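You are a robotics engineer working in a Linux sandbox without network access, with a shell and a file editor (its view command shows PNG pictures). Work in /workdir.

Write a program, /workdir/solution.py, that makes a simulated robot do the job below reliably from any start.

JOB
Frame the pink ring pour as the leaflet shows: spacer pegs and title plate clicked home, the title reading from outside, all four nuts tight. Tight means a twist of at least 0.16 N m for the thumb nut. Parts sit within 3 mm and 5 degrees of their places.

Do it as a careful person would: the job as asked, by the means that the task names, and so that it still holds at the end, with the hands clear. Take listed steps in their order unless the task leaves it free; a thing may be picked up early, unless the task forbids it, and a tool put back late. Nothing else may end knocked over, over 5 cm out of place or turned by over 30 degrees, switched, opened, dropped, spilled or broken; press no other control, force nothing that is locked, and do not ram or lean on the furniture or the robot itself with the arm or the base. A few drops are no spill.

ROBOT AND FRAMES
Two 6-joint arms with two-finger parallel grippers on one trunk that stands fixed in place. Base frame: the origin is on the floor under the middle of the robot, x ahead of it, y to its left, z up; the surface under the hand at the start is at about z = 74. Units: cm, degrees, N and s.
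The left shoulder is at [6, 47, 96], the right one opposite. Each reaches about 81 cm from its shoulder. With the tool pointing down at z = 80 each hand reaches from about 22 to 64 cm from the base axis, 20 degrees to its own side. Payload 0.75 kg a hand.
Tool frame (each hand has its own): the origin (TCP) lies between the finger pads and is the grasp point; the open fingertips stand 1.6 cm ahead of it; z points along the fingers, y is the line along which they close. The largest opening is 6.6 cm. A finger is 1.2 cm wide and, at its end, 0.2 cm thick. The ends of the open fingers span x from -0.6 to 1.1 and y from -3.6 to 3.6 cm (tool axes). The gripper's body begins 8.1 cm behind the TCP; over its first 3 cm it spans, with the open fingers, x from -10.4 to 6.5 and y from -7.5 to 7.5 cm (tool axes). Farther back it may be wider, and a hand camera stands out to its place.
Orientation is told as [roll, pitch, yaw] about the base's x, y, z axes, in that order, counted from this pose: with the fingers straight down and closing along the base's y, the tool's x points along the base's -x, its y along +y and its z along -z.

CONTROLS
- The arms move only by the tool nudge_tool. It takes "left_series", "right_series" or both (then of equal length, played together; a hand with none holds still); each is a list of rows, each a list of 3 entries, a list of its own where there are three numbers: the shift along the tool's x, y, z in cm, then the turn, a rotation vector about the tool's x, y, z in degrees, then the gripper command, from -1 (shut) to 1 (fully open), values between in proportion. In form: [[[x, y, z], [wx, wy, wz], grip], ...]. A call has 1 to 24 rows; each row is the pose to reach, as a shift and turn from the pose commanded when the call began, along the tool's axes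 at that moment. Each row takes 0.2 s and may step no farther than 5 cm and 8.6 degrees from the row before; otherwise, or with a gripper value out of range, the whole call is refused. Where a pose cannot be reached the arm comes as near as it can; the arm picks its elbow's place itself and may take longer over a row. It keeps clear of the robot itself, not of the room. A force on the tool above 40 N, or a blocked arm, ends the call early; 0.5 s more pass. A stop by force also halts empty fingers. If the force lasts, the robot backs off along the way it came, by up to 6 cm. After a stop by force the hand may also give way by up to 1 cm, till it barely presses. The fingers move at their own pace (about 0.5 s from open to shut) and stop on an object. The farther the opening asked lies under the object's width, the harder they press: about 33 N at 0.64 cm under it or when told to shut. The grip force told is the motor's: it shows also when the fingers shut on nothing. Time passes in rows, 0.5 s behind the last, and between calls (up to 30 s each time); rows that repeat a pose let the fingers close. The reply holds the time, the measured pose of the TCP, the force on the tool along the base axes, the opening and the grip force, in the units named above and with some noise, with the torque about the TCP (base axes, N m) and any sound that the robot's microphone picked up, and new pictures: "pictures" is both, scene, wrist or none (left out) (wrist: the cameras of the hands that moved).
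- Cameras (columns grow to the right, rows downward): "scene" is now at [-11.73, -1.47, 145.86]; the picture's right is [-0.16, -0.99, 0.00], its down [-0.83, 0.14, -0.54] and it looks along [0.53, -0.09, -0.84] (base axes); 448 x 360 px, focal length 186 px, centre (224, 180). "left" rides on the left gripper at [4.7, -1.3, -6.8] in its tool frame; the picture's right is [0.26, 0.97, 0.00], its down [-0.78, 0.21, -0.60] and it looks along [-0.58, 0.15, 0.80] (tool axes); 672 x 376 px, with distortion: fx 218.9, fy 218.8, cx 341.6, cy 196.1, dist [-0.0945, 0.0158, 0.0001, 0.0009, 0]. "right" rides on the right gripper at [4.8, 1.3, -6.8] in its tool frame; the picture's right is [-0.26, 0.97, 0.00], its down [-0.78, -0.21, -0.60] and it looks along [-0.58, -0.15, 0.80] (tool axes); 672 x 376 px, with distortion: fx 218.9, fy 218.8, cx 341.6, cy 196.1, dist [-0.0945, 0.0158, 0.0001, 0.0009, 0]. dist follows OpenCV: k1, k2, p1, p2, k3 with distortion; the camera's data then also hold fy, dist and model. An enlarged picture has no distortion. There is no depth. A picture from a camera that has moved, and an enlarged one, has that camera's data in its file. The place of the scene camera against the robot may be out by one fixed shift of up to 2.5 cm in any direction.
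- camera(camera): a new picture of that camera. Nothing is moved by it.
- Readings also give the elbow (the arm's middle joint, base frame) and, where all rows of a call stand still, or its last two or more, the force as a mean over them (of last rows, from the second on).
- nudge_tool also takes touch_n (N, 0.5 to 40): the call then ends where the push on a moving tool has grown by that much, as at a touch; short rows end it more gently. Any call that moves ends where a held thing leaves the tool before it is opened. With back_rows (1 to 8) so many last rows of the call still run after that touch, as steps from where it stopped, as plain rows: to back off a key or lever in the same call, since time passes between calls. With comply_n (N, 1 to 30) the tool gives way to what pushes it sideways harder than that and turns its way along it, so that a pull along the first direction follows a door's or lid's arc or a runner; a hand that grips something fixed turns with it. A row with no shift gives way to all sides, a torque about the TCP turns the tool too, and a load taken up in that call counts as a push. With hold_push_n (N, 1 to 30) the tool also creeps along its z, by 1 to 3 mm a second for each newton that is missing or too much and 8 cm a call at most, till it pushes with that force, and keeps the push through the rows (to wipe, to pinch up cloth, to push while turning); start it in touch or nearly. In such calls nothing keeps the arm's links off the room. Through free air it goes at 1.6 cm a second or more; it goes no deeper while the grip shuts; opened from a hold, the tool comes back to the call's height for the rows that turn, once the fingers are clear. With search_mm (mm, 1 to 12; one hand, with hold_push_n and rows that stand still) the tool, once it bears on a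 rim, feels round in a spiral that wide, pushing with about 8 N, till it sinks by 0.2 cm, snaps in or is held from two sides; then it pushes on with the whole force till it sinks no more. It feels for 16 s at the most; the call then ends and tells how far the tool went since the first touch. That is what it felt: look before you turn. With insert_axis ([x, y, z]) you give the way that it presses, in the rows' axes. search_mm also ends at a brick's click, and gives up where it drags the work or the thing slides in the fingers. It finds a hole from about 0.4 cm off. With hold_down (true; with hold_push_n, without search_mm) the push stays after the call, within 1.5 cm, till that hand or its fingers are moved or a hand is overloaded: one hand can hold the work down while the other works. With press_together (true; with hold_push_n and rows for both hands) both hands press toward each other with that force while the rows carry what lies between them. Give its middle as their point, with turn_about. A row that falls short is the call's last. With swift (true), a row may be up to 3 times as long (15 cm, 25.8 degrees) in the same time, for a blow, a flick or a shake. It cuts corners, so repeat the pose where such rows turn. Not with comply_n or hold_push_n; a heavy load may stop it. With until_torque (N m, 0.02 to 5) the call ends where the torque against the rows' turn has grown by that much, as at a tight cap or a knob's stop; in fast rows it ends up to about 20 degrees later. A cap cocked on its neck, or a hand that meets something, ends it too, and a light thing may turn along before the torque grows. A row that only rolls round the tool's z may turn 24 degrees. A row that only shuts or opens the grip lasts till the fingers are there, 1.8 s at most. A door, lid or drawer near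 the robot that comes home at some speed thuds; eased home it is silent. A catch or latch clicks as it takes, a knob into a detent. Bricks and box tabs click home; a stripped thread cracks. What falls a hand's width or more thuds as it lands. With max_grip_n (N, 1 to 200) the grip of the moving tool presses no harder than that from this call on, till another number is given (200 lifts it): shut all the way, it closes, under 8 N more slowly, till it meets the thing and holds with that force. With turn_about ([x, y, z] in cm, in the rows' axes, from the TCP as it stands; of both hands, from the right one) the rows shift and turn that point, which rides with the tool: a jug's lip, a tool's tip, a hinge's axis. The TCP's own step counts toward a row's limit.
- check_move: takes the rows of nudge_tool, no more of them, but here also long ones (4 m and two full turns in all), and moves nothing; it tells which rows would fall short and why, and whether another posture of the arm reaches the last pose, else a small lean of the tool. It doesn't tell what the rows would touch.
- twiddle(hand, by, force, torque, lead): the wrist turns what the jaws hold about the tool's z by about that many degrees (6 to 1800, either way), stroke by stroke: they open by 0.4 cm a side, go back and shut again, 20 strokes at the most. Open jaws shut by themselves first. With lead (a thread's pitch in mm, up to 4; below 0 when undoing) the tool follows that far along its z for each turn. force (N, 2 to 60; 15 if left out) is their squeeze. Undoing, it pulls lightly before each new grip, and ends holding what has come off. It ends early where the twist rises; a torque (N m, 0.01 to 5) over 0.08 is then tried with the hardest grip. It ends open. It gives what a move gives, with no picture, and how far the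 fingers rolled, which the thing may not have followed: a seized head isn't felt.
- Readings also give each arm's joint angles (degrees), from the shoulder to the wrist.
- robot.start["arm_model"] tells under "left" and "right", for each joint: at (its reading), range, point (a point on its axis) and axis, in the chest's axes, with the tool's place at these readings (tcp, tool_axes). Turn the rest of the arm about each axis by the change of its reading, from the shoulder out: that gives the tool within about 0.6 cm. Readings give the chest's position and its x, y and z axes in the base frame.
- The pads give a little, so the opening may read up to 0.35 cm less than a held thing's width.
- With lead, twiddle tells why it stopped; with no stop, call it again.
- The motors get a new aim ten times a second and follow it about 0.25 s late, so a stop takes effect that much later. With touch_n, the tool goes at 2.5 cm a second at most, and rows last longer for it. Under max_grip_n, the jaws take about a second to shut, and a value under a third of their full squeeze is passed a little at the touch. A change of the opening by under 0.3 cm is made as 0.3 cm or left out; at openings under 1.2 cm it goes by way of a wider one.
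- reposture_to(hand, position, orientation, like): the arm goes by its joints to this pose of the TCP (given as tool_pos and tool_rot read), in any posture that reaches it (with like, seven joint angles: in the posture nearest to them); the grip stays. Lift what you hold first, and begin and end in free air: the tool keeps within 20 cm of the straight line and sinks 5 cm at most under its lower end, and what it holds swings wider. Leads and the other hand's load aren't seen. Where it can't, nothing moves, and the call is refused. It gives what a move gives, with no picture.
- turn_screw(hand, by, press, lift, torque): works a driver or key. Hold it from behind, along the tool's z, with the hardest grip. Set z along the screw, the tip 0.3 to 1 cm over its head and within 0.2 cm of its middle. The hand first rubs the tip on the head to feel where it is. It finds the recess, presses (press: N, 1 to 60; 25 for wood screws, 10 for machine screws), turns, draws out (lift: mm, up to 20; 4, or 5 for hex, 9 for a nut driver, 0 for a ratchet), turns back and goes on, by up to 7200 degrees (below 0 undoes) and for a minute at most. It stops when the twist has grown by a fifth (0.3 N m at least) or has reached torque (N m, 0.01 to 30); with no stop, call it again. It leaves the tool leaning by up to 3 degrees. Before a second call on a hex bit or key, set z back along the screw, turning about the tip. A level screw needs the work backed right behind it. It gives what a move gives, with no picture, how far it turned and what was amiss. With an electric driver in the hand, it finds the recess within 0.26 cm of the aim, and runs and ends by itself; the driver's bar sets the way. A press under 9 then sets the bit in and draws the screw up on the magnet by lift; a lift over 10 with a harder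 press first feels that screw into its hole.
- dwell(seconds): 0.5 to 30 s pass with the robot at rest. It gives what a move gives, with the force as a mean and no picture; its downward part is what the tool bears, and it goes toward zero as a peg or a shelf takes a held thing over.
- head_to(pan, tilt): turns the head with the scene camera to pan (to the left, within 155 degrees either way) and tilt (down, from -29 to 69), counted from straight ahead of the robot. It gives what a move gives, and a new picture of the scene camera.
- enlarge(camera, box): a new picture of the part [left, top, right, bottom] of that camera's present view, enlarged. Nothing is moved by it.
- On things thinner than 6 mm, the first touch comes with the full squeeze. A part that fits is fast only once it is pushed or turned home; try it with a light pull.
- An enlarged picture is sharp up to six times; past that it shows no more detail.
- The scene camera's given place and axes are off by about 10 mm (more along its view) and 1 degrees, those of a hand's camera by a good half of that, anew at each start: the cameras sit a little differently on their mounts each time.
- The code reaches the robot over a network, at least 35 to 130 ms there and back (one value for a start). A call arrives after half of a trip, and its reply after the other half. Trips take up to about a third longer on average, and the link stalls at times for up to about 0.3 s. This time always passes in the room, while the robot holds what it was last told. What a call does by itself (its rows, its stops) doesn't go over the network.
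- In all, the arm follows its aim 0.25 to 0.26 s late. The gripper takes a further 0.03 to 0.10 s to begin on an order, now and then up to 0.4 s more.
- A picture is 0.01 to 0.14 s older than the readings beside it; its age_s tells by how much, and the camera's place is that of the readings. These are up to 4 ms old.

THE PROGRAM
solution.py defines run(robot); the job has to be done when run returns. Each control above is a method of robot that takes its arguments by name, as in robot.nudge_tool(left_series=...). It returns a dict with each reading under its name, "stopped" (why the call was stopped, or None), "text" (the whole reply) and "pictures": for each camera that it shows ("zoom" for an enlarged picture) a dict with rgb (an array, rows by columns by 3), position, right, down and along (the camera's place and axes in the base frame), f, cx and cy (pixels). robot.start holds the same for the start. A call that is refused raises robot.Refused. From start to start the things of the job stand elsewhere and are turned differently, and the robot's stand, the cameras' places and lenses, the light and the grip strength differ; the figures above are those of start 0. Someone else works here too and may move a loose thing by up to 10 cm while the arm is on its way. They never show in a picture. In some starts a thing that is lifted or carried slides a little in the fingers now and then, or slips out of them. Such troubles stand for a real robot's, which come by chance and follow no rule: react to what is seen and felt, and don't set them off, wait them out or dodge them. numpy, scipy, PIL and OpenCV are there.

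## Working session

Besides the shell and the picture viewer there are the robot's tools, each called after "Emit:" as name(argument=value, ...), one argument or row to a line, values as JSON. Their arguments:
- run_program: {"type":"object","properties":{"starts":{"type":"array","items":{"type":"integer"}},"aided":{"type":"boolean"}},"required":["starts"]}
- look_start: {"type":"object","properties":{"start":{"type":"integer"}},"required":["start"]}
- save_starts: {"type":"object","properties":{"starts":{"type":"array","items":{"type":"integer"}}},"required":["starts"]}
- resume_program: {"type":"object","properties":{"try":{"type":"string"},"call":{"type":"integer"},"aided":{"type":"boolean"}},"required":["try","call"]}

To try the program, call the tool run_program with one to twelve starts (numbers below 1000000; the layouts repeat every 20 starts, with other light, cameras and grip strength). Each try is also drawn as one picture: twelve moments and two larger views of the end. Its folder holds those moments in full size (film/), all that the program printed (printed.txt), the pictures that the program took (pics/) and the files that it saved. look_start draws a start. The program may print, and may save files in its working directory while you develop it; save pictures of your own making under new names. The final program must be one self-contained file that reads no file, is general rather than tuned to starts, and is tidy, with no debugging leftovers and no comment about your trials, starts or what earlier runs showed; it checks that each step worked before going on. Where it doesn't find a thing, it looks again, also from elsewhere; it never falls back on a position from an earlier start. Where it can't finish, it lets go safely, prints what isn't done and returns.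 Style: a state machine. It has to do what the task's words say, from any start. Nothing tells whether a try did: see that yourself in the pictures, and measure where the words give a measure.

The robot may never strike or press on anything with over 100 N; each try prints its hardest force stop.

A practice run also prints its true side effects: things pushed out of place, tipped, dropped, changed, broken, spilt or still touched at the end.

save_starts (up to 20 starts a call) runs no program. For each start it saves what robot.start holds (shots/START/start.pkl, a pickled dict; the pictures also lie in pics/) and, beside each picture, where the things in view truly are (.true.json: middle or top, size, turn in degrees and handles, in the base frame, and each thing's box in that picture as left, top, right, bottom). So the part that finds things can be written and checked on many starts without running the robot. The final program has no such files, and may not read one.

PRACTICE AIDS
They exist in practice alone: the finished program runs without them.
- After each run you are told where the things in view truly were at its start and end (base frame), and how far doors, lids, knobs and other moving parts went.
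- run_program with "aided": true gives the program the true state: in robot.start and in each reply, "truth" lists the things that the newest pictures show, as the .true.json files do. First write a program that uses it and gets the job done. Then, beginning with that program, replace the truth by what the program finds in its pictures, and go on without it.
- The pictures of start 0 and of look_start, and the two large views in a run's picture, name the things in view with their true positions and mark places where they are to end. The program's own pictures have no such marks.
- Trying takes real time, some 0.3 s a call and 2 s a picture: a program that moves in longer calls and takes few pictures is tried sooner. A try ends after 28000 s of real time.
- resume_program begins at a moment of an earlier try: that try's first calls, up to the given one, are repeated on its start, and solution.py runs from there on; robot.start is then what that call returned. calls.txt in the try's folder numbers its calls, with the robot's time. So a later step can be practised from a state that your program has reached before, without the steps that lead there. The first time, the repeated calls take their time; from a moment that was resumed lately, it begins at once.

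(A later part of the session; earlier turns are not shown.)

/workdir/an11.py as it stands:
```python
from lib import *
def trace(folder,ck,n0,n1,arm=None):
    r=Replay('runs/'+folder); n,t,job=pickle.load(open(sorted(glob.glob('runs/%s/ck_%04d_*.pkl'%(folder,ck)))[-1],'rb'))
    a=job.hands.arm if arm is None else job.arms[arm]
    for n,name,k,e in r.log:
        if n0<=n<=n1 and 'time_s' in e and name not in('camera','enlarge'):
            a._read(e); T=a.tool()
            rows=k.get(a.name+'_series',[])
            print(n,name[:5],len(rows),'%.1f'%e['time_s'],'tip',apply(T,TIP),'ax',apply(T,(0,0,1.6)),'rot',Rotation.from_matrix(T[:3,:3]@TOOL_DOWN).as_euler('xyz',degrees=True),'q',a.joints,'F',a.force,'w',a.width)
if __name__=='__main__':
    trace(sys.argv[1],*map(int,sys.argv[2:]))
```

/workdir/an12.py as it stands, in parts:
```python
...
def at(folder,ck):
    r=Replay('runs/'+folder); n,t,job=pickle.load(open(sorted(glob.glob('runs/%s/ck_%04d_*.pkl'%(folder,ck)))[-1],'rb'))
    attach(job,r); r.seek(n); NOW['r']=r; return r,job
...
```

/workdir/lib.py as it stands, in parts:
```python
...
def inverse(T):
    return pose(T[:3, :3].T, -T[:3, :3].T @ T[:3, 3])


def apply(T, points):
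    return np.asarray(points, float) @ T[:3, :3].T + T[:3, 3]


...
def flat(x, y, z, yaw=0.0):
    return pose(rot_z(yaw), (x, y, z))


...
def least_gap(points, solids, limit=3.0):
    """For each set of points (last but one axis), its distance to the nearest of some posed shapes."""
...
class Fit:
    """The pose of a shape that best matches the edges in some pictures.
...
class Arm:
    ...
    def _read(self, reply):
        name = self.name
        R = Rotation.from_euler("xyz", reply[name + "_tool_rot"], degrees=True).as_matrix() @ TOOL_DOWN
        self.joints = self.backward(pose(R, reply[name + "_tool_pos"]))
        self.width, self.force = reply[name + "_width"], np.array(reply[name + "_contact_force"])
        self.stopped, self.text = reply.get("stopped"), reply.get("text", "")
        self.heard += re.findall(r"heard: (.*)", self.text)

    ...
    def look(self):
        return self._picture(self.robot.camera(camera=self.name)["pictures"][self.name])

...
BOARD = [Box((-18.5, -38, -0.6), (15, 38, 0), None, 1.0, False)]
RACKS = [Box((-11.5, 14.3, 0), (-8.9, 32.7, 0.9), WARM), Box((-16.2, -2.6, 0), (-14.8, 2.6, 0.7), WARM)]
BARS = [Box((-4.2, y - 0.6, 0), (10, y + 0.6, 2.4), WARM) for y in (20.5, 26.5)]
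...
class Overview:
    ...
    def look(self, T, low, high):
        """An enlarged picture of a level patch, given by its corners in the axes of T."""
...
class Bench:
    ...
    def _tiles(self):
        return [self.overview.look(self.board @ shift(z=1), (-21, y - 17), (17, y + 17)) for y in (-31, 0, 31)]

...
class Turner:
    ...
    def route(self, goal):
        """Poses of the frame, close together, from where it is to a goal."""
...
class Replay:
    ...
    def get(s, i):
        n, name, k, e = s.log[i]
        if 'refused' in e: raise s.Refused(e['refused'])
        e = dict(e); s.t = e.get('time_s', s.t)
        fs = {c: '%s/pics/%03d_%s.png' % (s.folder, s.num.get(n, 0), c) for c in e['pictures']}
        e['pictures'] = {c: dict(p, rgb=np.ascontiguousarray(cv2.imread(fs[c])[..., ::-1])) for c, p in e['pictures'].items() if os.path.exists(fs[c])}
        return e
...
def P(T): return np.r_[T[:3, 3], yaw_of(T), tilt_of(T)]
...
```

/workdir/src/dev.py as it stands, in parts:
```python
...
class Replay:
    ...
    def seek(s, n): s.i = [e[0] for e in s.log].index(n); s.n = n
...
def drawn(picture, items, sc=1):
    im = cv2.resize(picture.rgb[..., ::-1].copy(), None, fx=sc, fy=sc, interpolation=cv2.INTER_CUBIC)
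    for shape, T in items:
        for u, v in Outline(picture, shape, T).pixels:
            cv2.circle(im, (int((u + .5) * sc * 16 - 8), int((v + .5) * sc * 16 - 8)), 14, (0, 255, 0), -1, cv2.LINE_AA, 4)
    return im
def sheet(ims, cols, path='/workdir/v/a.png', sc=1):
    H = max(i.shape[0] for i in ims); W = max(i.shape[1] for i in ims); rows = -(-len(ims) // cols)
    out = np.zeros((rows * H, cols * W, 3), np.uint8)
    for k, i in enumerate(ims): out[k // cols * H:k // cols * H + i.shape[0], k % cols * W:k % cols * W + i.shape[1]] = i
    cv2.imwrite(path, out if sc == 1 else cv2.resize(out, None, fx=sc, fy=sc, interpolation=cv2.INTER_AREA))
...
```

View /workdir/v/a.png

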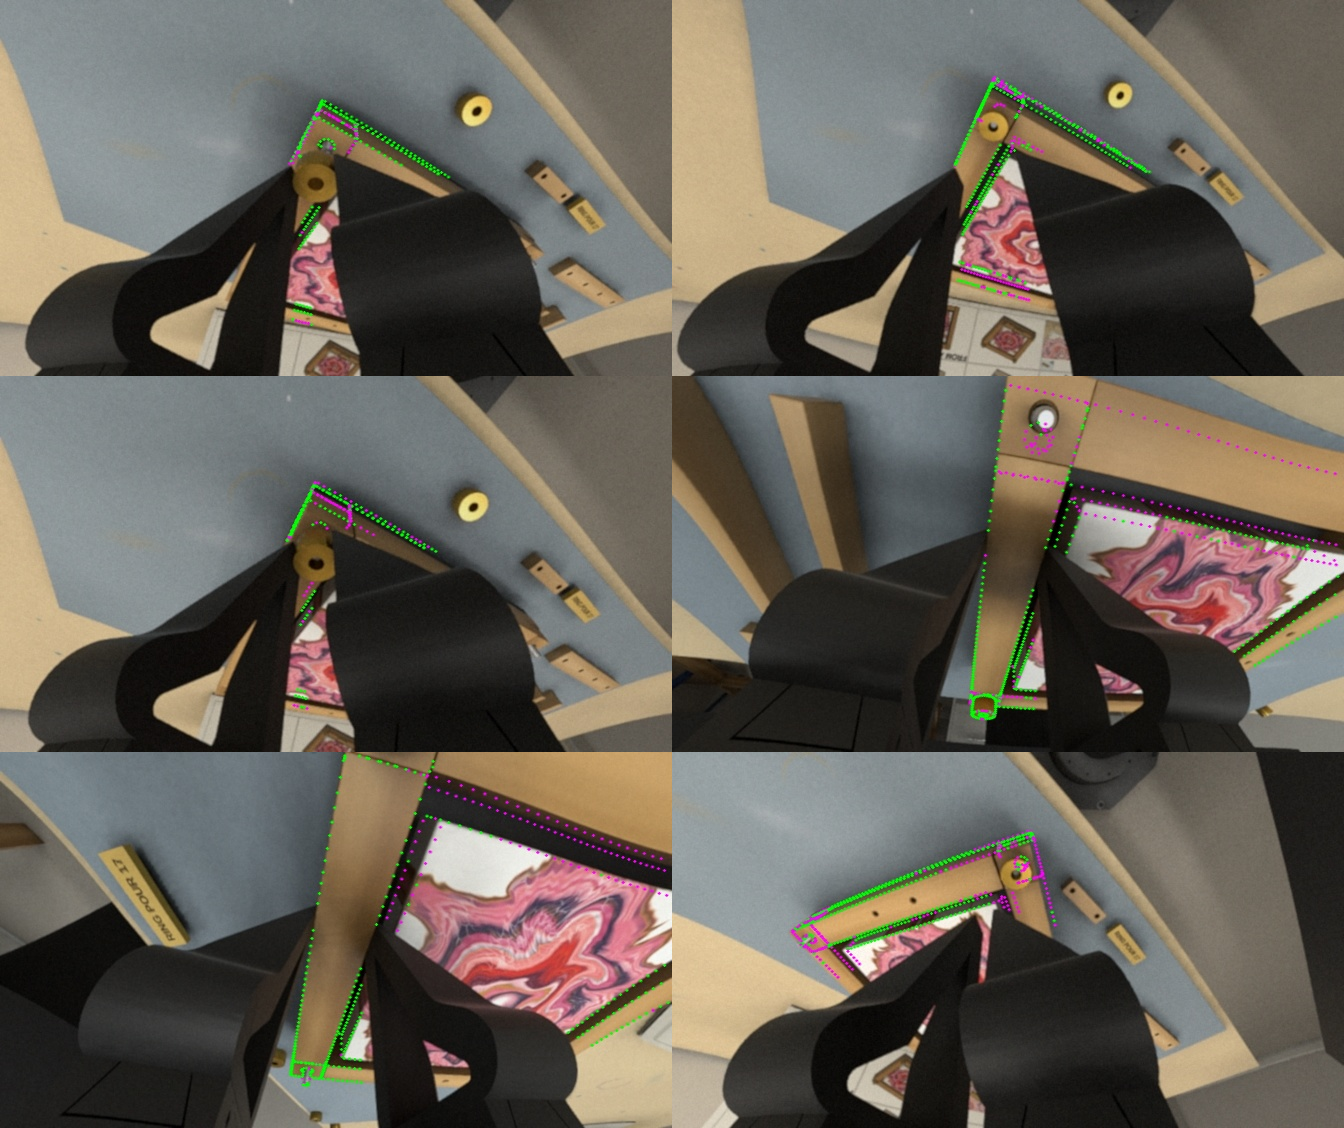

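```bash
cd /workdir && for s in 0 6; do echo "--- $s"; grep -E '^(==|[a-z_]+: )' runs/034_start$s/out.txt | grep -v "rows must be" | awk -v a=$([ $s = 0 ] && echo 1025 || echo 751) '/^==/{n=substr($2,2)+0} n>=a' | tr '\n' ';' | sed 's/== #//g; s/ [0-9]*s / /g' | cut -c1-3000; echo; done; for s in 8 0 6; do grep -A1 "bring #[0-9]* h 0.45" runs/034_start$s/out.txt | grep "h 0.45" | awk '{printf "%s %s; ", $2,$6}'; echo; done; awk '/== #984/{f=1} f' runs/034_start8/out.txt | head -40 | cut -c1-200
```

```text
--- 0
1025 turn_frame;turn_frame: the frame is not to be seen;1037 recover;1040 survey;1044 choose;1044 take;1058 insert;1072 verify;1074 fasten;1096 recover;1099 verify;1103 fasten;1115 recover;1118 verify;1122 fasten;1133 recover;1136 verify;1140 fasten;1152 recover;1155 verify;1159 fasten;1171 recover;1174 verify;1178 fasten;1190 recover;1193 verify;1197 fasten;1209 recover;1212 verify;1216 take;1225 insert;1239 verify;1241 fasten;1254 recover;1257 verify;1261 fasten;fasten: the right arm was stopped: stopped in row 21 (right hand): the held thing left the tool; the commanded pose is now the measured one;1273 recover;1277 verify;1280 take;1291 insert;insert: the right arm was stopped: stopped in row 12 (right hand): the held thing left the tool; the commanded pose is now the measured one;1299 recover;1303 verify;1306 fasten;1321 verify;1324 choose;1324 take;1327 choose;1327 take;1327 relay;1349 take;1352 choose;1352 take;1352 relay;1376 take;1379 choose;1379 take;1379 relay;1398 take;1408 insert;1422 verify;1424 fasten;fasten: the fingers lost the thumb nut;1448 recover;1451 verify;1455 fasten;1466 recover;1469 verify;1472 fasten;fasten: the fingers lost the thumb nut;1483 recover;1486 verify;1489 fasten;1500 recover;1503 verify;1506 fasten;fasten: the fingers lost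 the thumb nut;1519 recover;1522 verify;1525 fasten;1539 recover;1542 verify;1546 fasten;

--- 6
751 fasten;775 recover;778 verify;782 fasten;794 recover;797 verify;801 fasten;813 recover;816 verify;820 fasten;831 recover;834 verify;838 fasten;850 recover;853 verify;857 fasten;868 recover;871 verify;875 fasten;886 recover;889 verify;893 take;902 insert;insert: the right arm was stopped: stopped in row 19 (right hand): the held thing left the tool; the commanded pose is now the measured one;917 recover;921 verify;925 fasten;941 verify;944 choose;944 take;954 insert;970 verify;972 fasten;989 recover;992 verify;996 fasten;1011 recover;1014 verify;1018 fasten;1031 recover;1034 verify;1038 fasten;1052 recover;1055 verify;1059 fasten;1070 recover;1073 verify;1077 fasten;1089 recover;1092 verify;1096 fasten;1109 recover;1112 verify;1116 take;1126 insert;1139 verify;1141 fasten;1154 recover;1157 verify;1161 fasten;1177 verify;1180 choose;1180 make_room;1184 turn_frame;turn_frame: the frame is not to be seen;1195 recover;1198 survey;1203 choose;1203 take;1212 insert;1226 verify;1228 fasten;1249 recover;1252 verify;1256 fasten;

#544 0.49; #601 0.27; #755 0.02; #837 0.98; #886 0.38; #1079 0.77; 
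#618 0.61; #673 0.10; #810 0.51; #978 -0.09; #1069 0.64; #1236 0.00; #1298 0.18; #1418 0.73; 
#746 0.46; #916 0.08; #967 0.70; #1136 -0.01; #1223 0.59; 
== #984 1563s take
  examine thumb nut #987 q 0.95 [31.46 -3.65 79.8  56.24  1.92] (was [31.45 -3.64 79.82 57.93  1.45]) 0.1s
  grasp right #993 tip [31.26 -3.64 78.96] miss [ 0.02 -0.02  0.15] rot [ 0.01  0.05 -0.2 ] F [-2.4 -4.   2.1] w 1.89
== #994 1576s insert
insert: the frame is not to be seen
== #997 1580s recover
    #1000 1593s nudge_tool: stopped in row 11 (right hand): the force on the tool passed its limit at 43 N (the readings are from after the stop); the commanded pose is now the measured one
recover: the right arm was stopped: stopped in row 11 (right hand): the force on the tool passed its limit at 43 N (the readings are from after the stop); the commanded pose is now the measured one
== #1000 1593s recover
    #1003 1598s nudge_tool: stopped in row 6 (right hand): the force on the tool passed its limit at 46 N (the readings are from after the stop); the commanded pose is now the measured one
recover: the right arm was stopped: stopped in row 6 (right hand): the force on the tool passed its limit at 46 N (the readings are from after the stop); the commanded pose is now the measured one
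== #1003 1598s recover
    #1006 1602s nudge_tool: stopped in row 6 (right hand): the force on the tool passed its limit at 46 N (the readings are from after the stop); the commanded pose is now the measured one
recover: the right arm was stopped: stopped in row 6 (right hand): the force on the tool passed its limit at 46 N (the readings are from after the stop); the commanded pose is now the measured one
== #1006 1602s recover
    #1009 1607s nudge_tool: stopped in row 6 (right hand): the force on the tool passed its limit at 45 N (the readings are from after the stop); the commanded pose is now the measured one
recover: the right arm was stopped: stopped in row 6 (right hand): the force on the tool passed its limit at 45 N (the readings are from after the stop); the commanded pose is now the measured one
== #1009 1607s recover
    #1012 1612s nudge_tool: stopped in row 6 (right hand): the force on the tool passed its limit at 46 N (the readings are from after the stop); the commanded pose is now the measured one
recover: the right arm was stopped: stopped in row 6 (right hand): the force on the tool passed its limit at 46 N (the readings are from after the stop); the commanded pose is now the measured one
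== #1012 1612s recover
    #1015 1616s nudge_tool: stopped in row 6 (right hand): the force on the tool passed its limit at 47 N (the readings are from after the stop); the commanded pose is now the measured one
recover: the right arm was stopped: stopped in row 6 (right hand): the force on the tool passed its limit at 47 N (the readings are from after the stop); the commanded pose is now the measured one
== #1015 1616s recover
    #1018 1621s nudge_tool: stopped in row 6 (right hand): the force on the tool passed its limit at 44 N (the readings are from after the stop); the commanded pose is now the measured one
recover: the right arm was stopped: stopped in row 6 (right hand): the force on the tool passed its limit at 44 N (the readings are from after the stop); the commanded pose is now the measured one
== #1018 1621s recover
    #1021 1626s nudge_tool: stopped in row 6 (right hand): the force on the tool passed its limit at 45 N (the readings are from after the stop); the commanded pose is now the measured one
recover: the right arm was stopped: stopped in row 6 (right hand): the force on the tool passed its limit at 45 N (the readings are from after the stop); the commanded pose is now the measured one
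== #1021 1626s recover
  examine thumb nut #1026 q 0.75 [ 29.14  -9.22  79.76 118.33   1.71] (was [ 29.54  -8.45  79.27 120.14   0.45]) 0.1s
  held #1026 [  0.91  -0.05   0.28  87.26 156.36   1.77] w 1.75
    bring #1027 h 3.72 -> 4.13 F [ -9.3 -11.2   7.3]
    #1028 1634s nudge_tool: stopped in row 3 (right hand): the force on the tool passed its limit at 52 N (the readings are from after the stop); the commanded pose is now the measured one
recover: the right arm was stopped: stopped in row 3 (right hand): the force on the tool passed its limit at 52 N (the readings are from after the stop); the commanded pose is now the measured one
== #1028 1634s recover
    #1031 1638s nudge_tool: stopped in row 6 (right hand): the force on the tool passed its limit at 54 N (the readings are from after the stop); the commanded pose is now the measured one
recover: the right arm was stopped: stopped in row 6 (right hand): the force on the tool passed its limit at 54 N (the readings are from after the stop); the commanded pose is now the measured one
== #1031 1638s recover
    #1034 1642s nudge_tool: stopped in row 6 (right hand): the force on the tool passed its limit at 53 N (the readings are from after the stop); the commanded pose is now the measured one
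```

```bash
cd /workdir && awk '/== #1324 /{f=1} /== #1489/{f=0} f' runs/034_start0/out.txt | grep -v "^    bring" | cut -c1-170; python3 an11.py 034_start0 1424 1431 1448 | cut -c1-200
```

```text
== #1324 2122s choose
  plan 0.3s back [47.64 -8.37 75.61 83.38  0.  ] seat 9 stay True
== #1324 2122s take
  examine thumb nut #1327 q 0.93 [ 29.65 -49.55  75.    -2.06   1.58] (was [ 28.92 -48.45  75.71  -0.52   0.  ]) 0.1s
== #1327 2127s choose
  plan 0.3s back [47.64 -8.37 75.61 83.38  0.  ] seat 9 stay True
== #1327 2127s take
== #1327 2127s relay
  best_spot 0.3s thumb nut 5.52 [ 32.14 -46.28  75.71  -0.52   0.  ]
  examine thumb nut #1331 q 0.92 [ 29.62 -49.59  75.06  -2.86   1.22] (was [ 29.65 -49.55  75.    -2.06   1.58]) 0.1s
  grasp right #1337 tip [ 29.59 -49.6   74.38] miss [-0.02 -0.03  0.08] rot [0.04 0.05 0.11] F [0.3 0.  0.4] w 1.77
  held #1342 [  0.61  -0.02   1.13 112.03 111.78  25.63] w 1.75
  lineup 0.15 #1346 tip [ 32.27 -46.24  75.29] miss [ 0.02  0.04 -0.02] rot [-0.02  0.03  0.09] F [-4.4  0.4  1.7] w 1.75
== #1349 2161s take
  examine thumb nut #1352 q 0.89 [ 32.26 -46.69  75.3   91.28  23.15] (was [ 32.14 -46.28  75.71  89.48   0.  ]) 0.1s
== #1352 2163s choose
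  plan 0.3s back [47.64 -8.37 75.61 83.38  0.  ] seat 9 stay True
== #1352 2163s take
== #1352 2163s relay
  best_spot 0.3s thumb nut 6.25 [ 29.74 -46.26  75.71  -0.52   0.  ]
  examine thumb nut #1355 q 0.94 [ 32.25 -46.69  75.35  91.23  23.11] (was [ 32.26 -46.69  75.3   91.28  23.15]) 0.2s
  grasp right #1361 tip [ 32.23 -46.39  74.65] miss [-0.03  0.02  0.13] rot [-0.04  0.21  0.1 ] F [ 0.4 -1.   1.5] w 1.85
  examine thumb nut #1365 q 0.68 [ 29.71 -46.19  77.1   17.36   5.31] (was [ 29.76 -46.22  77.14  14.88   0.35]) 0.1s
  held #1365 [  0.58  -0.02   0.95  23.26 149.42   4.15] w 1.85
  lineup 0.28 #1373 tip [ 29.77 -46.24  75.27] miss [0.05 0.02 0.09] rot [ 0.21  0.2  -0.02] F [-1.4  0.   1. ] w 1.85
== #1376 2196s take
  examine thumb nut #1379 q 0.89 [ 29.76 -46.54  75.27  11.75  19.89] (was [ 29.74 -46.26  75.71  14.48   0.  ]) 0.1s
== #1379 2199s choose
  plan 0.3s back [47.64 -8.37 75.61 83.38  0.  ] seat 9 stay True
== #1379 2199s take
== #1379 2199s relay
  best_spot 0.3s thumb nut 6.42 [ 29.77 -43.26  75.71  -0.52   0.  ]
  examine thumb nut #1382 q 0.96 [ 29.75 -46.58  75.37  11.72  22.26] (was [ 29.76 -46.54  75.27  11.75  19.89]) 0.2s
  grasp right #1387 tip [ 29.78 -46.25  74.73] miss [ 0.01  0.05 -0.04] rot [-0.13 -0.05 -0.11] F [-0.1 -0.1  1.8] w 1.85
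  examine thumb nut #1391 q 0.64 [ 29.9  -43.24  77.15 -61.19   2.34] (was [ 29.84 -43.22  77.14 -60.29   0.19]) 0.1s
  held #1391 [   0.48   -0.02    0.93 -101.8   131.19  -17.71] w 1.85
  lineup 0.19 #1395 tip [ 29.76 -43.25  75.19] miss [-0.02  0.    0.05] rot [-0.    0.36 -0.  ] F [-0.2 -0.2 -0.7] w 1.85
== #1398 2227s take
  examine thumb nut #1401 q 0.95 [ 29.88 -43.27  75.64 -60.14   1.43] (was [ 29.77 -43.26  75.71 -60.52   0.  ]) 0.1s
  grasp right #1407 tip [ 29.53 -43.25  74.81] miss [-0.11  0.03 -0.02] rot [-0.22  0.25  0.1 ] F [-0.1 -0.7  1.3] w 1.88
== #1408 2240s insert
  frame #1411 q 0.85 [47.65 -8.46 75.61 83.4   0.3 ] 0.1s
  held #1411 [  -0.03   -0.03    0.82   89.93 -155.36   -0.64] w 1.88
  lineup 1.26 #1417 tip [ 55.96 -19.38  80.14] miss [-0.03  0.01 -0.32] rot [-0.31 -0.17  0.11] F [-7.9 -5.   0.2] w 1.88
== #1422 2266s verify
  frame #1423 q 0.89 [47.7  -8.39 75.57 83.46  0.21] 0.1s
  examine thumb nut #1424 q 0.92 [ 56.33 -19.2   80.07  83.33   1.35] (was [ 56.33 -19.23  79.56  83.46   0.21]) 0.1s
  measured #1424 thumb nut [ 0.03  0.01  0.51 -0.13  1.15] fast False
== #1424 2266s fasten
  grasp right #1436 tip [ 56.17 -19.31  78.61] miss [ 0.07  0.04 -0.3 ] rot [ 0.21 -0.13  0.01] F [7.4 5.3 4.6] w 1.75
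    roll #1437 152 j6 151 z 80.20 w 1.75 
    roll #1439 -304 j6 -151 z 80.15 w 3.05 
    roll #1441 303 j6 151 z 80.03 w 1.85 
    roll #1443 -304 j6 -151 z 80.08 w 3.15 
    roll #1445 303 j6 151 z 80.01 w 1.73 
    roll #1447 -303 j6 -151 z 80.12 w 3.20 
fasten: the fingers lost the thumb nut
== #1448 2315s recover
== #1451 2319s verify
  frame #1454 q 0.78 [46.81 -8.24 75.58 80.87  0.13] 0.2s
  examine thumb nut #1455 q 0.82 [ 55.   -19.46  79.88  80.87   2.15] (was [ 54.92 -19.48  79.58  80.87   0.13]) 0.1s
  measured #1455 thumb nut [ 0.03 -0.08  0.29  0.    2.02] fast False
== #1455 2326s fasten
  grasp right #1461 tip [ 54.63 -19.62  79.  ] miss [-0.06 -0.03 -0.04] rot [-0.07  0.22  0.17] F [-3.4 -2.5  2.5] w 1.75
    roll #1462 152 j6 151 z 80.56 w 1.75 
    roll #1464 -304 j6 -151 z 80.06 w 3.15 
fasten: the rows must be a list of 1 to 24 entries
== #1466 2347s recover
== #1469 2351s verify
  frame #1471 q 0.87 [46.76 -8.3  75.6  80.85  0.19] 0.1s
  examine thumb nut #1472 q 0.83 [ 54.92 -19.53  79.88  78.94   1.25] (was [ 54.87 -19.54  79.56  80.85   0.19]) 0.1s
  measured #1472 thumb nut [ 0.02 -0.05  0.32 -1.91  1.24] fast False
== #1472 2356s fasten
  grasp right #1479 tip [ 54.61 -19.66  78.81] miss [-0.04 -0.01  0.12] rot [-0.39 -0.14 -0.19] F [-1.6 -1.1  3.7] w 1.88
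    roll #1480 152 j6 152 z 80.38 w 1.88 
    roll #1482 -304 j6 -151 z 80.02 w 3.08 
fasten: the fingers lost the thumb nut
== #1483 2377s recover
== #1486 2381s verify
  frame #1488 q 0.82 [45.99 -8.44 75.56 77.21  0.27] 0.3s
  examine thumb nut #1489 q 0.85 [ 53.44 -20.18  79.79  76.93   3.16] (was [ 53.37 -20.18  79.51  77.21   0.27]) 0.1s
  measured #1489 thumb nut [ 0.02 -0.07  0.27 -0.27  3.12] fast False
1431 nudge 3 2279.5 tip [ 56.22 -19.34  79.25] ax [ 56.45 -19.23  79.25] rot [-0.17  0.18 25.74] q [29.32 56.75 45.51  0.61 76.74  0.28] F [0.6 1.3 2.9] w 3.08
1432 nudge 3 2280.7 tip [ 56.23 -19.37  79.11] ax [ 56.46 -19.26  79.11] rot [-0.17  0.18 25.74] q [29.28 56.83 45.62  0.61 76.55  0.24] F [1.9 0.9 2.1] w 3.08
1433 nudge 3 2281.9 tip [ 55.99 -19.47  78.68] ax [ 56.22 -19.36  78.68] rot [-0.19  0.58 25.64] q [29.31 56.79 46.54  0.61 76.06  0.36] F [2.1 1.4 0.3] w 3.08
1434 nudge 3 2283.1 tip [ 55.92 -19.43  78.67] ax [ 56.14 -19.32  78.67] rot [ 0.02  0.7  26.05] q [29.31 56.79 46.58  0.82 76.13 -0.09] F [-8.1 -4.1  0.2] w 3.08
1435 nudge 3 2284.2 tip [ 56.08 -19.32  78.66] ax [ 56.3  -19.21  78.66] rot [ 0.04  0.3  26.05] q [29.32 56.91 46.33  0.82 75.85 -0.08] F [-5.1 -2.7  0.7] w 3.08
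1436 nudge 2 2285.4 tip [ 56.17 -19.31  78.61] ax [ 56.4  -19.2   78.61] rot [ 0.15  0.   25.96] q [29.25 56.88 46.49  0.93 75.42 -0.08] F [7.4 5.3 4.6] w 1.75
1437 nudge 7 2287.4 tip [ 56.45 -19.03  78.6 ] ax [ 56.31 -19.23  78.6 ] rot [  -0.31   -0.12 -125.65] q [ 29.24  56.9   46.49   1.    75.66 151.5 ] F [-5.2 -1.4 -0.6] w 1.75
1438 nudge 2 2288.6 tip [ 56.61 -18.97  78.59] ax [ 56.46 -19.17  78.59] rot [  -0.12    0.29 -126.05] q [ 29.21  56.87  46.57   1.01  75.16 151.87] F [1.7 1.6 0.9] w 3.05
1439 nudge 14 2291.9 tip [ 56.65 -19.22  78.55] ax [ 56.4  -19.21  78.55] rot [ -0.15  -0.29 176.75] q [  29.19   57.13   46.13    1.06   75.71 -150.96] F [4.  2.6 0. ] w 3.05
1440 nudge 2 2293.1 tip [ 56.57 -19.27  78.53] ax [ 56.32 -19.26  78.53] rot [ -0.05  -0.49 177.25] q [  29.18   57.13   46.17    1.08   75.91 -151.48] F [-10.3  -4.5  -0.5] w 1.85
1441 nudge 14 2297.7 tip [ 56.5  -18.95  78.43] ax [ 56.36 -19.16  78.43] rot [  -0.42   -0.03 -125.35] q [ 29.23  57.23  46.16   1.14  75.62 151.15] F [2.8 1.5 0.4] w 1.85
1442 nudge 2 2298.9 tip [ 56.57 -19.06  78.47] ax [ 56.42 -19.26  78.47] rot [  -0.2    -0.12 -125.75] q [ 29.19  57.2   46.15   0.91  75.65 151.57] F [ 0.2 -0.1 -0.3] w 3.15
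1443 nudge 14 2302.3 tip [ 56.8  -19.37  78.48] ax [ 56.55 -19.35  78.48] rot [ -0.26  -0.2  176.75] q [  28.98   57.21   46.1     1.1    75.52 -151.19] F [3.9 2.7 0.5] w 3.15
1444 nudge 2 2303.4 tip [ 56.71 -19.38  78.49] ax [ 56.46 -19.37  78.49] rot [ -0.15  -0.4  177.05] q [  29.     57.22   46.06    1.12   75.78 -151.47] F [-8.7 -5.1  0.3] w 1.82
1445 nudge 14 2309.2 tip [ 56.43 -18.93  78.41] ax [ 56.28 -19.13  78.41] rot [  -0.22   -0.12 -125.05] q [ 29.37  57.07  46.52   0.92  75.42 151.04] F [-2.  -0.9 -0.8] w 1.73
1446 nudge 2 2310.4 tip [ 56.52 -18.89  78.37] ax [ 56.38 -19.1   78.37] rot [  -0.12    0.09 -125.35] q [ 29.35  57.14  46.45   0.92  75.18 151.32] F [5.6 3.6 1.5] w 3.12
1447 nudge 14 2313.8 tip [ 56.64 -19.02  78.52] ax [ 56.39 -19.01  78.52] rot [ -0.26  -0.09 176.76] q [  29.38   57.16   46.13    1.04   75.45 -150.78] F [ 3.2  2.3 -0.1] w 3.2
1448 nudge 2 2314.9 tip [ 57.01 -19.6   78.52] ax [ 56.76 -19.59  78.52] rot [ -0.08   0.21 176.86] q [  28.81   57.11   46.23    0.73   75.25 -151.38] F [2.8 0.7 1.9] w 0.0
```

```bash
cd /workdir && ls runs/034_start0/pics | awk -F_ '$1>=1320 && $1<=1382' | tr '\n' ' '; python3 -c "
from an12 import *
r,job=at('034_start0',1349); b=job.bench
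print(P(b.board),P(b.home))
w=job.overview.wide
r.seek(1350); a=job.arms[1]; a._read(r.get(r.i)); p=a.look()
w.camera=job.overview.correction@w.told
sheet([drawn(p,[(BOARD+RACKS,b.board)],2),drawn(w,[(BOARD+RACKS,b.board)],2)],1)
"
```

```text
1325_right.json 1325_right.png 1326_zoom.json 1326_zoom.png 1328_right.json 1328_right.png 1329_zoom.json 1329_zoom.png 1339_right.json 1339_right.png 1340_zoom.json 1340_zoom.png 1351_right.json 1351_right.png 1352_zoom.json 1352_zoom.png 1369_right.json 1369_right.png 1370_zoom.json 1370_zoom.png 1372_right.json 1372_right.png 1373_zoom.json 1373_zoom.png 1376_right.json 1376_right.png 1377_zoom.json 1377_zoom.png [ 46.86 -11.41  74.51  -0.52   0.  ] [ 46.67 -11.46  75.61  -0.54   0.  ]
```

View /workdir/v/a.png

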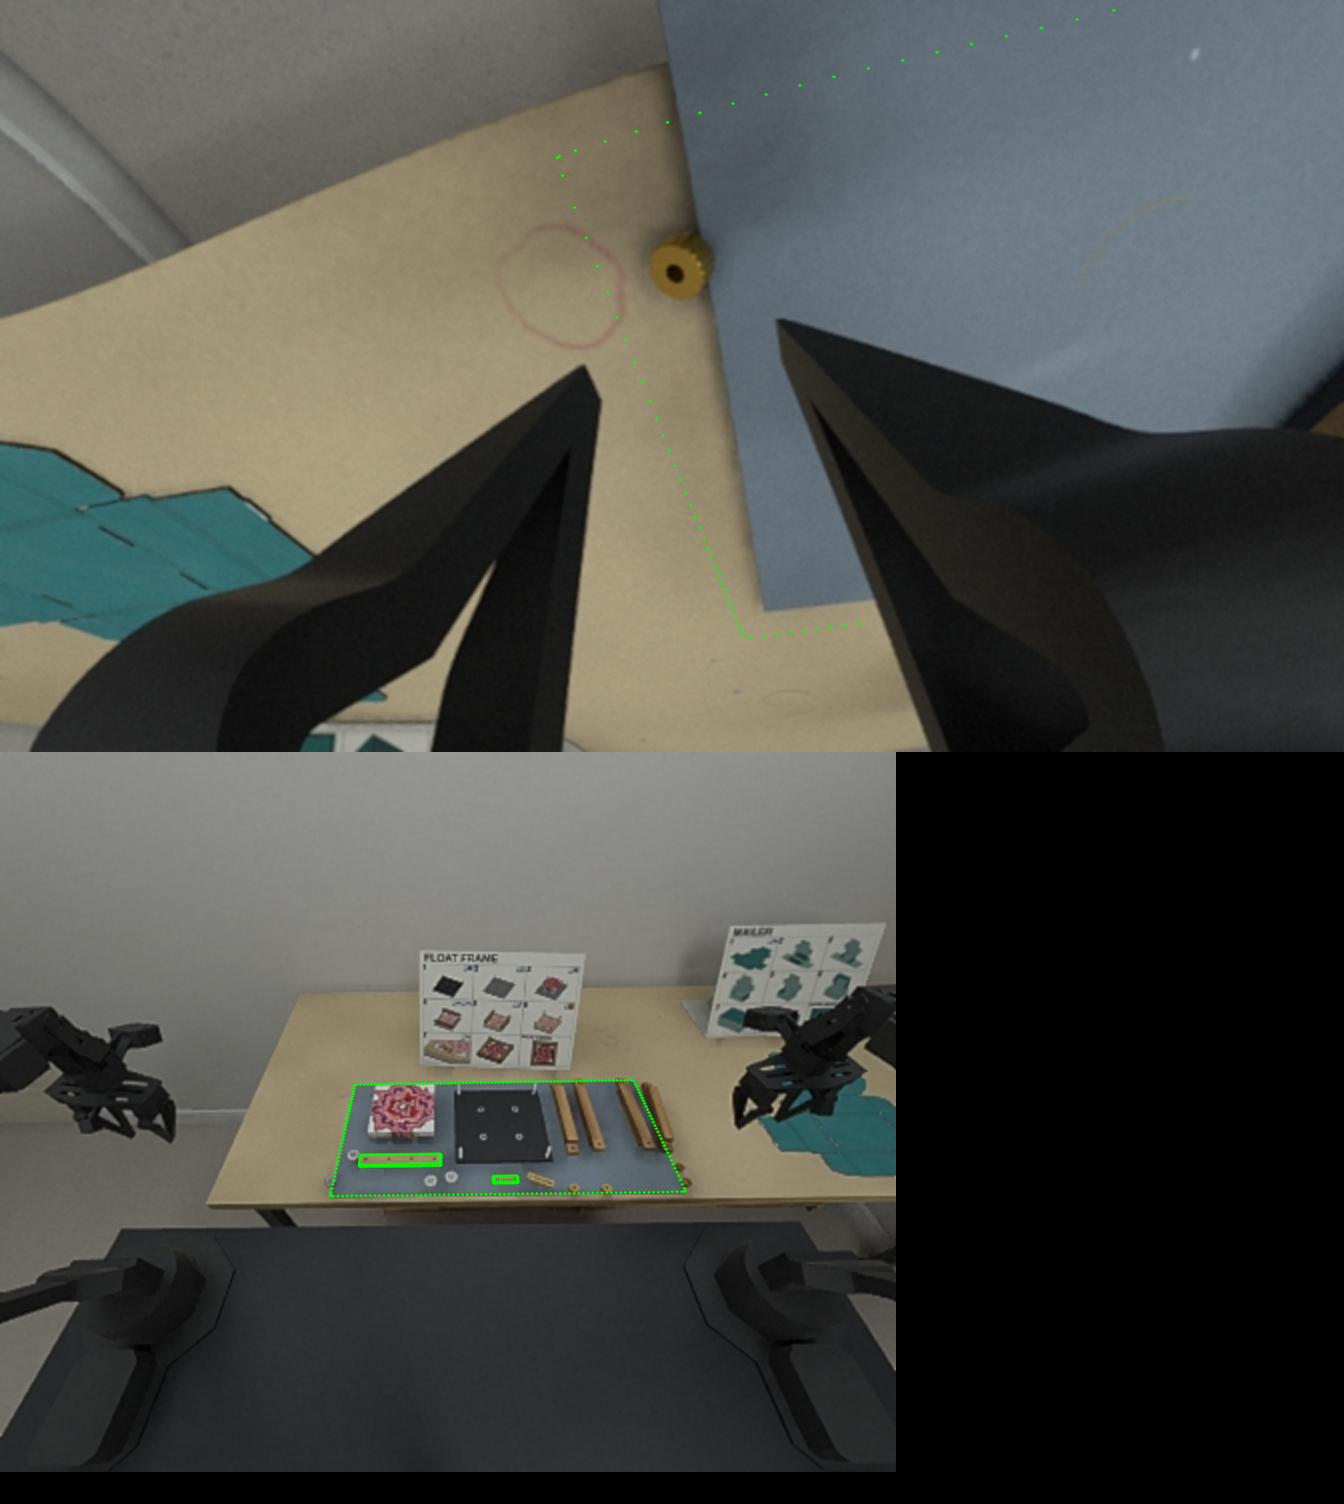

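```bash
cd /workdir && cat > an14.py <<'EOF'
from an12 import *
for s in (0,8,6,2):
  folder='034_start%d'%s; T=None
  for f in sorted(glob.glob('runs/%s/ck_*'%folder)):
    n=int(f.split('ck_')[1][:4]); tag=f.split('_',3)[-1][:-4]
    if tag not in ('survey','make_room') or (s==2 and n>385) or (s==6 and 130<n<360): continue
    r,job=at(folder,n); b=job.bench
    try:
        while r.log[r.i+1][1]!='enlarge': r.i+=1
        pics=b._tiles()
    except (SystemExit,Exception) as e: print('x',e); continue
    T=b.board if T is None else T
    fits=[Fit(pics,BOARD+RACKS,T@flat(x,y,0,a),(3,3,.05,.2,.2,3),(16,12,8,5,3,2)) for x,y,a in ((0,0,0),(0,0,4),(0,0,-4),(0,2,0),(0,-2,0))]
    fit=max(fits,key=lambda f:f.quality); T=fit.pose
    print(s,n,tag,'%.2f'%fit.quality,P(inverse(b.board)@T))
EOF
python3 an14.py
```

```text
0 53 survey 0.70 [ 0.   -0.   -0.    0.    0.01]
0 303 make_room 0.72 [-0.01 -0.01  0.02 -0.03  0.07]
0 371 survey 0.71 [-0.02 -0.01  0.03 -0.04  0.09]
0 419 survey 0.73 [-0.02 -0.01  0.05 -0.04  0.1 ]
0 471 survey 0.74 [-0.02 -0.01  0.05 -0.03  0.1 ]
0 542 make_room 0.74 [-0.02 -0.02  0.06 -0.03  0.09]
0 562 survey 0.73 [-0.02 -0.01  0.06 -0.04  0.1 ]
0 1021 make_room 0.74 [-0.02 -0.01  0.06 -0.03  0.09]
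0 1040 survey 0.71 [-1.31  2.93  0.06 -3.56  0.1 ]
8 51 survey 0.72 [ 0.04  0.02 -0.01 -0.13  0.15]
8 254 make_room 0.77 [ 0.02  0.03 -0.02 -0.05  0.08]
8 317 survey 0.78 [ 0.02  0.02 -0.02 -0.06  0.08]
8 465 make_room 0.78 [ 0.04 -0.02 -0.02 -0.    0.06]
8 783 make_room 0.77 [ 0.05 -0.02 -0.02  0.02  0.05]
8 816 survey 0.76 [ 0.05 -0.05 -0.01  0.03  0.03]
8 1056 survey 0.75 [ 0.07 -0.02 -0.02  0.04  0.02]
6 50 survey 0.75 [-0.   -0.01 -0.01  0.04  0.03]
6 130 survey 0.70 [ 0.08 -0.   -0.02 -0.19  0.19]
6 497 make_room 0.69 [-0.06  0.04 -0.01  0.14  0.12]
6 523 make_room 0.77 [ 0.01 -0.   -0.02  0.    0.  ]
6 566 survey 0.74 [ 0.   -0.01 -0.01  0.    0.02]
6 612 survey 0.75 [ 0.01  0.01 -0.01  0.    0.  ]
6 675 make_room 0.76 [ 0.02  0.02 -0.01  0.    0.02]
6 1180 make_room 0.79 [ 0.03  0.   -0.01 -0.    0.01]
6 1198 survey 0.70 [ 0.12  3.   -0.04 -2.37  0.61]
2 52 survey 0.72 [ 0.07 -0.01 -0.    0.29  0.23]
2 294 survey 0.75 [ 0.05 -0.03 -0.02  0.45  0.2 ]
2 333 make_room 0.73 [ 0.08 -0.01 -0.02  0.3   0.24]
2 375 survey 0.71 [ 0.09 -0.01 -0.03  0.3   0.26]
2 380 survey 0.71 [ 0.08 -0.01 -0.02  0.3   0.26]
2 384 survey 0.70 [ 0.08 -0.01 -0.02  0.3   0.26]
```

```bash
cd /workdir && awk '/== #1021 /{f=1} /== #1044/{f=0} f' runs/034_start0/out.txt | cut -c1-170; python3 an11.py 034_start0 1025 1031 1040 1 | cut -c1-200;  awk '/== #1180 /{f=1} /== #1203/{f=0} f' runs/034_start6/out.txt | cut -c1-170; python3 an11.py 034_start6 1184 1190 1198 1 | cut -c1-200; python3 - <<'EOF'
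from an12 import *
ims=[]
for folder,n in (('034_start0',1025),('034_start6',1184)):
    r,job=at(folder,n); b=job.bench; route=job.turner.route(job.station)
    print(P(b.board),P(b.back),P(job.station),len(route))
    rim=np.array([(x,y,-.7) for x in (-11,11) for y in (-11,11)])
    for T in route[::3]: print(P(inverse(b.board)@T), least_gap(apply(T,np.array([(x, y, -0.7) for x in np.linspace(-11, 11, 23) for y in np.linspace(-11, 11, 23)]))[None],[(RACKS+BARS,b.board)]))
    for i,e in enumerate(r.log):
        if n<e[0]<n+14 and e[1]=='camera': ims.append(r.get(i)['pictures'][e[2]['camera']]['rgb'][...,::-1])
sheet(ims,2)
EOF
```

```text
== #1021 1585s choose
  plan 0.6s back [ 48.27 -10.13  75.61  59.46   0.  ] seat 10 stay False
== #1021 1585s make_room
  frame #1025 q 0.86 [  46.94  -10.97   75.88 -176.09    0.82] 0.1s
  survey 0.5s thumb nut [ 29.3 -49.3  -0.5]; thumb nut [ 33.1 -49.5  -0.5]; title plate [ 30.6 -18.5 155. ]
== #1025 1590s turn_frame
  grip 0.3s right [-2.5   9.8   1.75] n 36/36
  frame #1028 q 0.84 [  47.11  -11.02   75.67 -175.93    0.27] 0.1s
  grasp right #1034 tip [ 50.35 -20.62  77.32] miss [0.02 0.   0.1 ] rot [-0.11  0.28  0.25] F [-1.5 -0.6  2.8] w 2.30
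turn_frame: the frame is not to be seen
== #1037 1618s recover
== #1040 1631s survey
  frame #1044 q 0.90 [47.95 -6.92 75.89 77.99  0.68] 21.4s
  survey 21.9s thumb nut [ 28.9 -48.5  -0.5]; thumb nut [ 32.7 -48.7  -0.5]; title plate [ 28.  -14.2 166.1]
1031 nudge 3 1605.5 tip [ 50.29 -20.62  77.87] ax [ 50.04 -20.64  77.82] rot [  -0.04   12.06 -175.9 ] q [  33.78   37.04   87.97   -7.58   43.52 -148.22] F [-4.8 -2.5  1.6] w 3.05
1032 nudge 3 1606.7 tip [ 50.51 -20.45  77.76] ax [ 50.27 -20.46  77.71] rot [  -0.47   12.64 -175.89] q [  33.76   37.24   87.94   -7.56   42.62 -148.24] F [-3.  -1.4  1.8] w 3.05
1033 nudge 3 1607.9 tip [ 50.33 -20.66  77.33] ax [ 50.09 -20.67  77.27] rot [   0.16   11.97 -175.8 ] q [  33.76   37.77   87.81   -7.8    43.12 -148.11] F [-5.1 -3.   0.1] w 3.05
1034 nudge 2 1609.1 tip [ 50.35 -20.62  77.32] ax [ 50.1  -20.64  77.27] rot [  -0.04   11.95 -175.69] q [  33.69   37.77   87.82   -7.5    43.   -148.49] F [-1.5 -0.6  2.8] w 2.3
1035 nudge 24 1614.5 tip [ 38.82 -14.29  77.41] ax [ 38.75 -14.05  77.36] rot [ -0.02  12.56 105.01] q [ 50.36  40.23  82.92 -10.67  63.35 -52.3 ] F [-4.7 -5.6  2.8] w 2.75
1036 nudge 15 1618.0 tip [37.94 -7.04 77.42] ax [38.05 -6.82 77.37] rot [-0.02 12.74 62.23] q [ 52.77  54.27  55.21  -1.44  81.89 -12.28] F [-6.4 -7.7  0.9] w 2.77
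1038 nudge 2 1628.3 tip [37.82 -6.78 77.35] ax [37.94 -6.56 77.29] rot [ 0.16 12.44 60.53] q [ 52.79  54.46  54.94  -0.84  81.75 -10.69] F [1.1 5.2 3.3] w 3.55
1039 nudge 8 1630.5 tip [38.74 -6.34 82.3 ] ax [38.86 -6.13 82.25] rot [ 0.11 12.74 59.7 ] q [ 52.29  53.53  46.99  -0.85  90.92 -10.61] F [ 1.4  1.7 -2.5] w 3.58
1040 repos 0 1631.3 tip [38.77 -6.3  82.31] ax [38.89 -6.09 82.26] rot [ 0.11 12.64 59.7 ] q [ 52.28  53.57  46.88  -0.83  90.9  -10.62] F [ 0.2 -0.8 -2.5] w 3.58
== #1180 1962s choose
  plan 0.6s back [52.66 -6.67 75.84 44.98  0.  ] seat 10 stay False
== #1180 1962s make_room
  frame #1184 q 0.93 [  48.33  -12.18   75.77 -175.49    0.45] 0.1s
  survey 0.5s thumb nut [ 34.2 -21.8  -0.1]; thumb nut [ 35.  -18.6  -0.1]; title plate [33.7  0.4 -0.1]
== #1184 1967s turn_frame
  grip 0.3s right [0.   9.8  1.75] n 40/47
  frame #1186 q 0.83 [  48.5   -12.12   75.81 -175.65    0.14] 0.1s
  grasp right #1192 tip [ 49.2  -21.92  77.58] miss [-0.04 -0.03  0.17] rot [-0.12  0.09 -0.29] F [0.7 0.5 4. ] w 2.32
turn_frame: the frame is not to be seen
== #1195 1990s recover
== #1198 1998s survey
  frame #1203 q 0.96 [52.67 -3.75 76.01 88.7   0.28] 19.4s
  survey 19.7s thumb nut [ 33.6 -18.2  -0.1]; thumb nut [ 34.8 -15.2  -0.1]; title plate [33.9  3.6 -0.1]
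1190 nudge 3 1977.4 tip [ 49.28 -21.94  77.77] ax [ 49.53 -21.92  77.78] rot [-0.18 -0.21  3.96] q [30.89 41.66 79.06 -2.76 59.35 24.41] F [0.7 0.8 1. ] w 3.1
1191 nudge 3 1978.6 tip [ 49.19 -21.96  77.59] ax [ 49.44 -21.94  77.59] rot [-0.29 -0.02  4.06] q [30.92 41.85 79.1  -2.78 59.33 24.36] F [-0.3 -0.5  2.8] w 3.1
1192 nudge 2 1979.8 tip [ 49.2  -21.92  77.58] ax [ 49.44 -21.9   77.58] rot [-0.19 -0.02  4.06] q [30.92 41.87 79.08 -2.67 59.29 24.31] F [0.7 0.5 4. ] w 2.32
1193 nudge 24 1985.2 tip [ 47.01 -15.78  77.52] ax [ 47.19 -15.96  77.53] rot [ -1.03  -1.91 -45.75] q [38.67 44.96 73.2  -4.73 62.85 82.82] F [ 6.9 -4.9 -2.1] w 3.39
1194 nudge 19 1989.6 tip [42.99 -3.   77.49] ax [42.91 -3.24 77.49] rot [  -0.1    -0.71 -109.07] q [ 50.75  58.    47.54  -2.64  75.34 157.2 ] F [-6.4 -8.2  1.4] w 2.77
1196 nudge 2 1994.9 tip [42.85 -2.77 77.48] ax [42.77 -3.   77.49] rot [  -0.24   -0.48 -110.58] q [ 50.92  58.09  47.36  -2.4   75.25 158.82] F [-3.8 -2.9  2.7] w 3.55
1197 nudge 8 1997.1 tip [43.05 -3.04 82.7 ] ax [42.96 -3.27 82.7 ] rot [  -0.19   -0.86 -110.87] q [ 50.67  54.74  43.75  -2.58  82.55 158.89] F [ 0.   1.1 -2.6] w 3.57
1198 repos 0 1997.9 tip [43.11 -3.06 82.79] ax [43.02 -3.29 82.79] rot [   0.01   -0.85 -110.86] q [ 50.67  54.69  43.69  -2.77  82.59 158.91] F [ 0.  -1.2 -3.1] w 3.57
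[ 46.86 -11.41  74.51  -0.52   0.  ] [  46.94  -10.97   75.61 -176.09    0.  ] [ 48.27 -10.13  75.61  59.46   0.  ] 36
[   0.52    0.73    1.1  -175.57    0.  ] [3.]
[   1.4     1.3     1.1  -179.46    0.  ] [2.1]
[  1.4    1.3    1.1  168.87   0.  ] [1.63]
[  1.4    1.3    1.1  157.21   0.  ] [2.43]
[  1.4    1.3    1.1  145.54   0.  ] [0.91]
[  1.4    1.3    1.1  133.87   0.  ] [0.65]
[  1.4   1.3   1.1 122.2   0. ] [2.03]
[  1.4    1.3    1.1  110.54   0.  ] [3.]
[ 1.4   1.3   1.1  98.87  0.  ] [3.]
[ 1.4  1.3  1.1 87.2  0. ] [1.48]
[ 1.4   1.3   1.1  75.53  0.  ] [2.22]
[ 1.4   1.3   1.1  63.87  0.  ] [1.86]
[51.26 -7.97 74.74 -0.06  0.  ] [  48.33  -12.18   75.84 -175.49    0.  ] [52.66 -6.67 75.84 44.98  0.  ] 47
[  -2.53   -3.71    1.1  -175.44    0.  ] [0.75]
[  -1.35   -2.21    1.1  -175.44    0.  ] [2.03]
[  -0.17   -0.7     1.1  -175.44    0.  ] [3.]
[   1.01    0.8     1.1  -175.44    0.  ] [3.]
[  1.4    1.3    1.1  176.59   0.  ] [1.37]
[  1.4    1.3    1.1  164.63   0.  ] [2.38]
[  1.4    1.3    1.1  152.67   0.  ] [1.6]
[  1.4    1.3    1.1  140.71   0.  ] [0.72]
[  1.4    1.3    1.1  128.76   0.  ] [0.83]
[  1.4   1.3   1.1 116.8   0. ] [2.91]
[  1.4    1.3    1.1  104.84   0.  ] [3.]
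[ 1.4   1.3   1.1  92.88  0.  ] [2.52]
[ 1.4   1.3   1.1  80.92  0.  ] [1.24]
[ 1.4   1.3   1.1  68.96  0.  ] [2.76]
[ 1.4  1.3  1.1 57.   0. ] [0.98]
[ 1.4   1.3   1.1  45.04  0.  ] [0.64]
```

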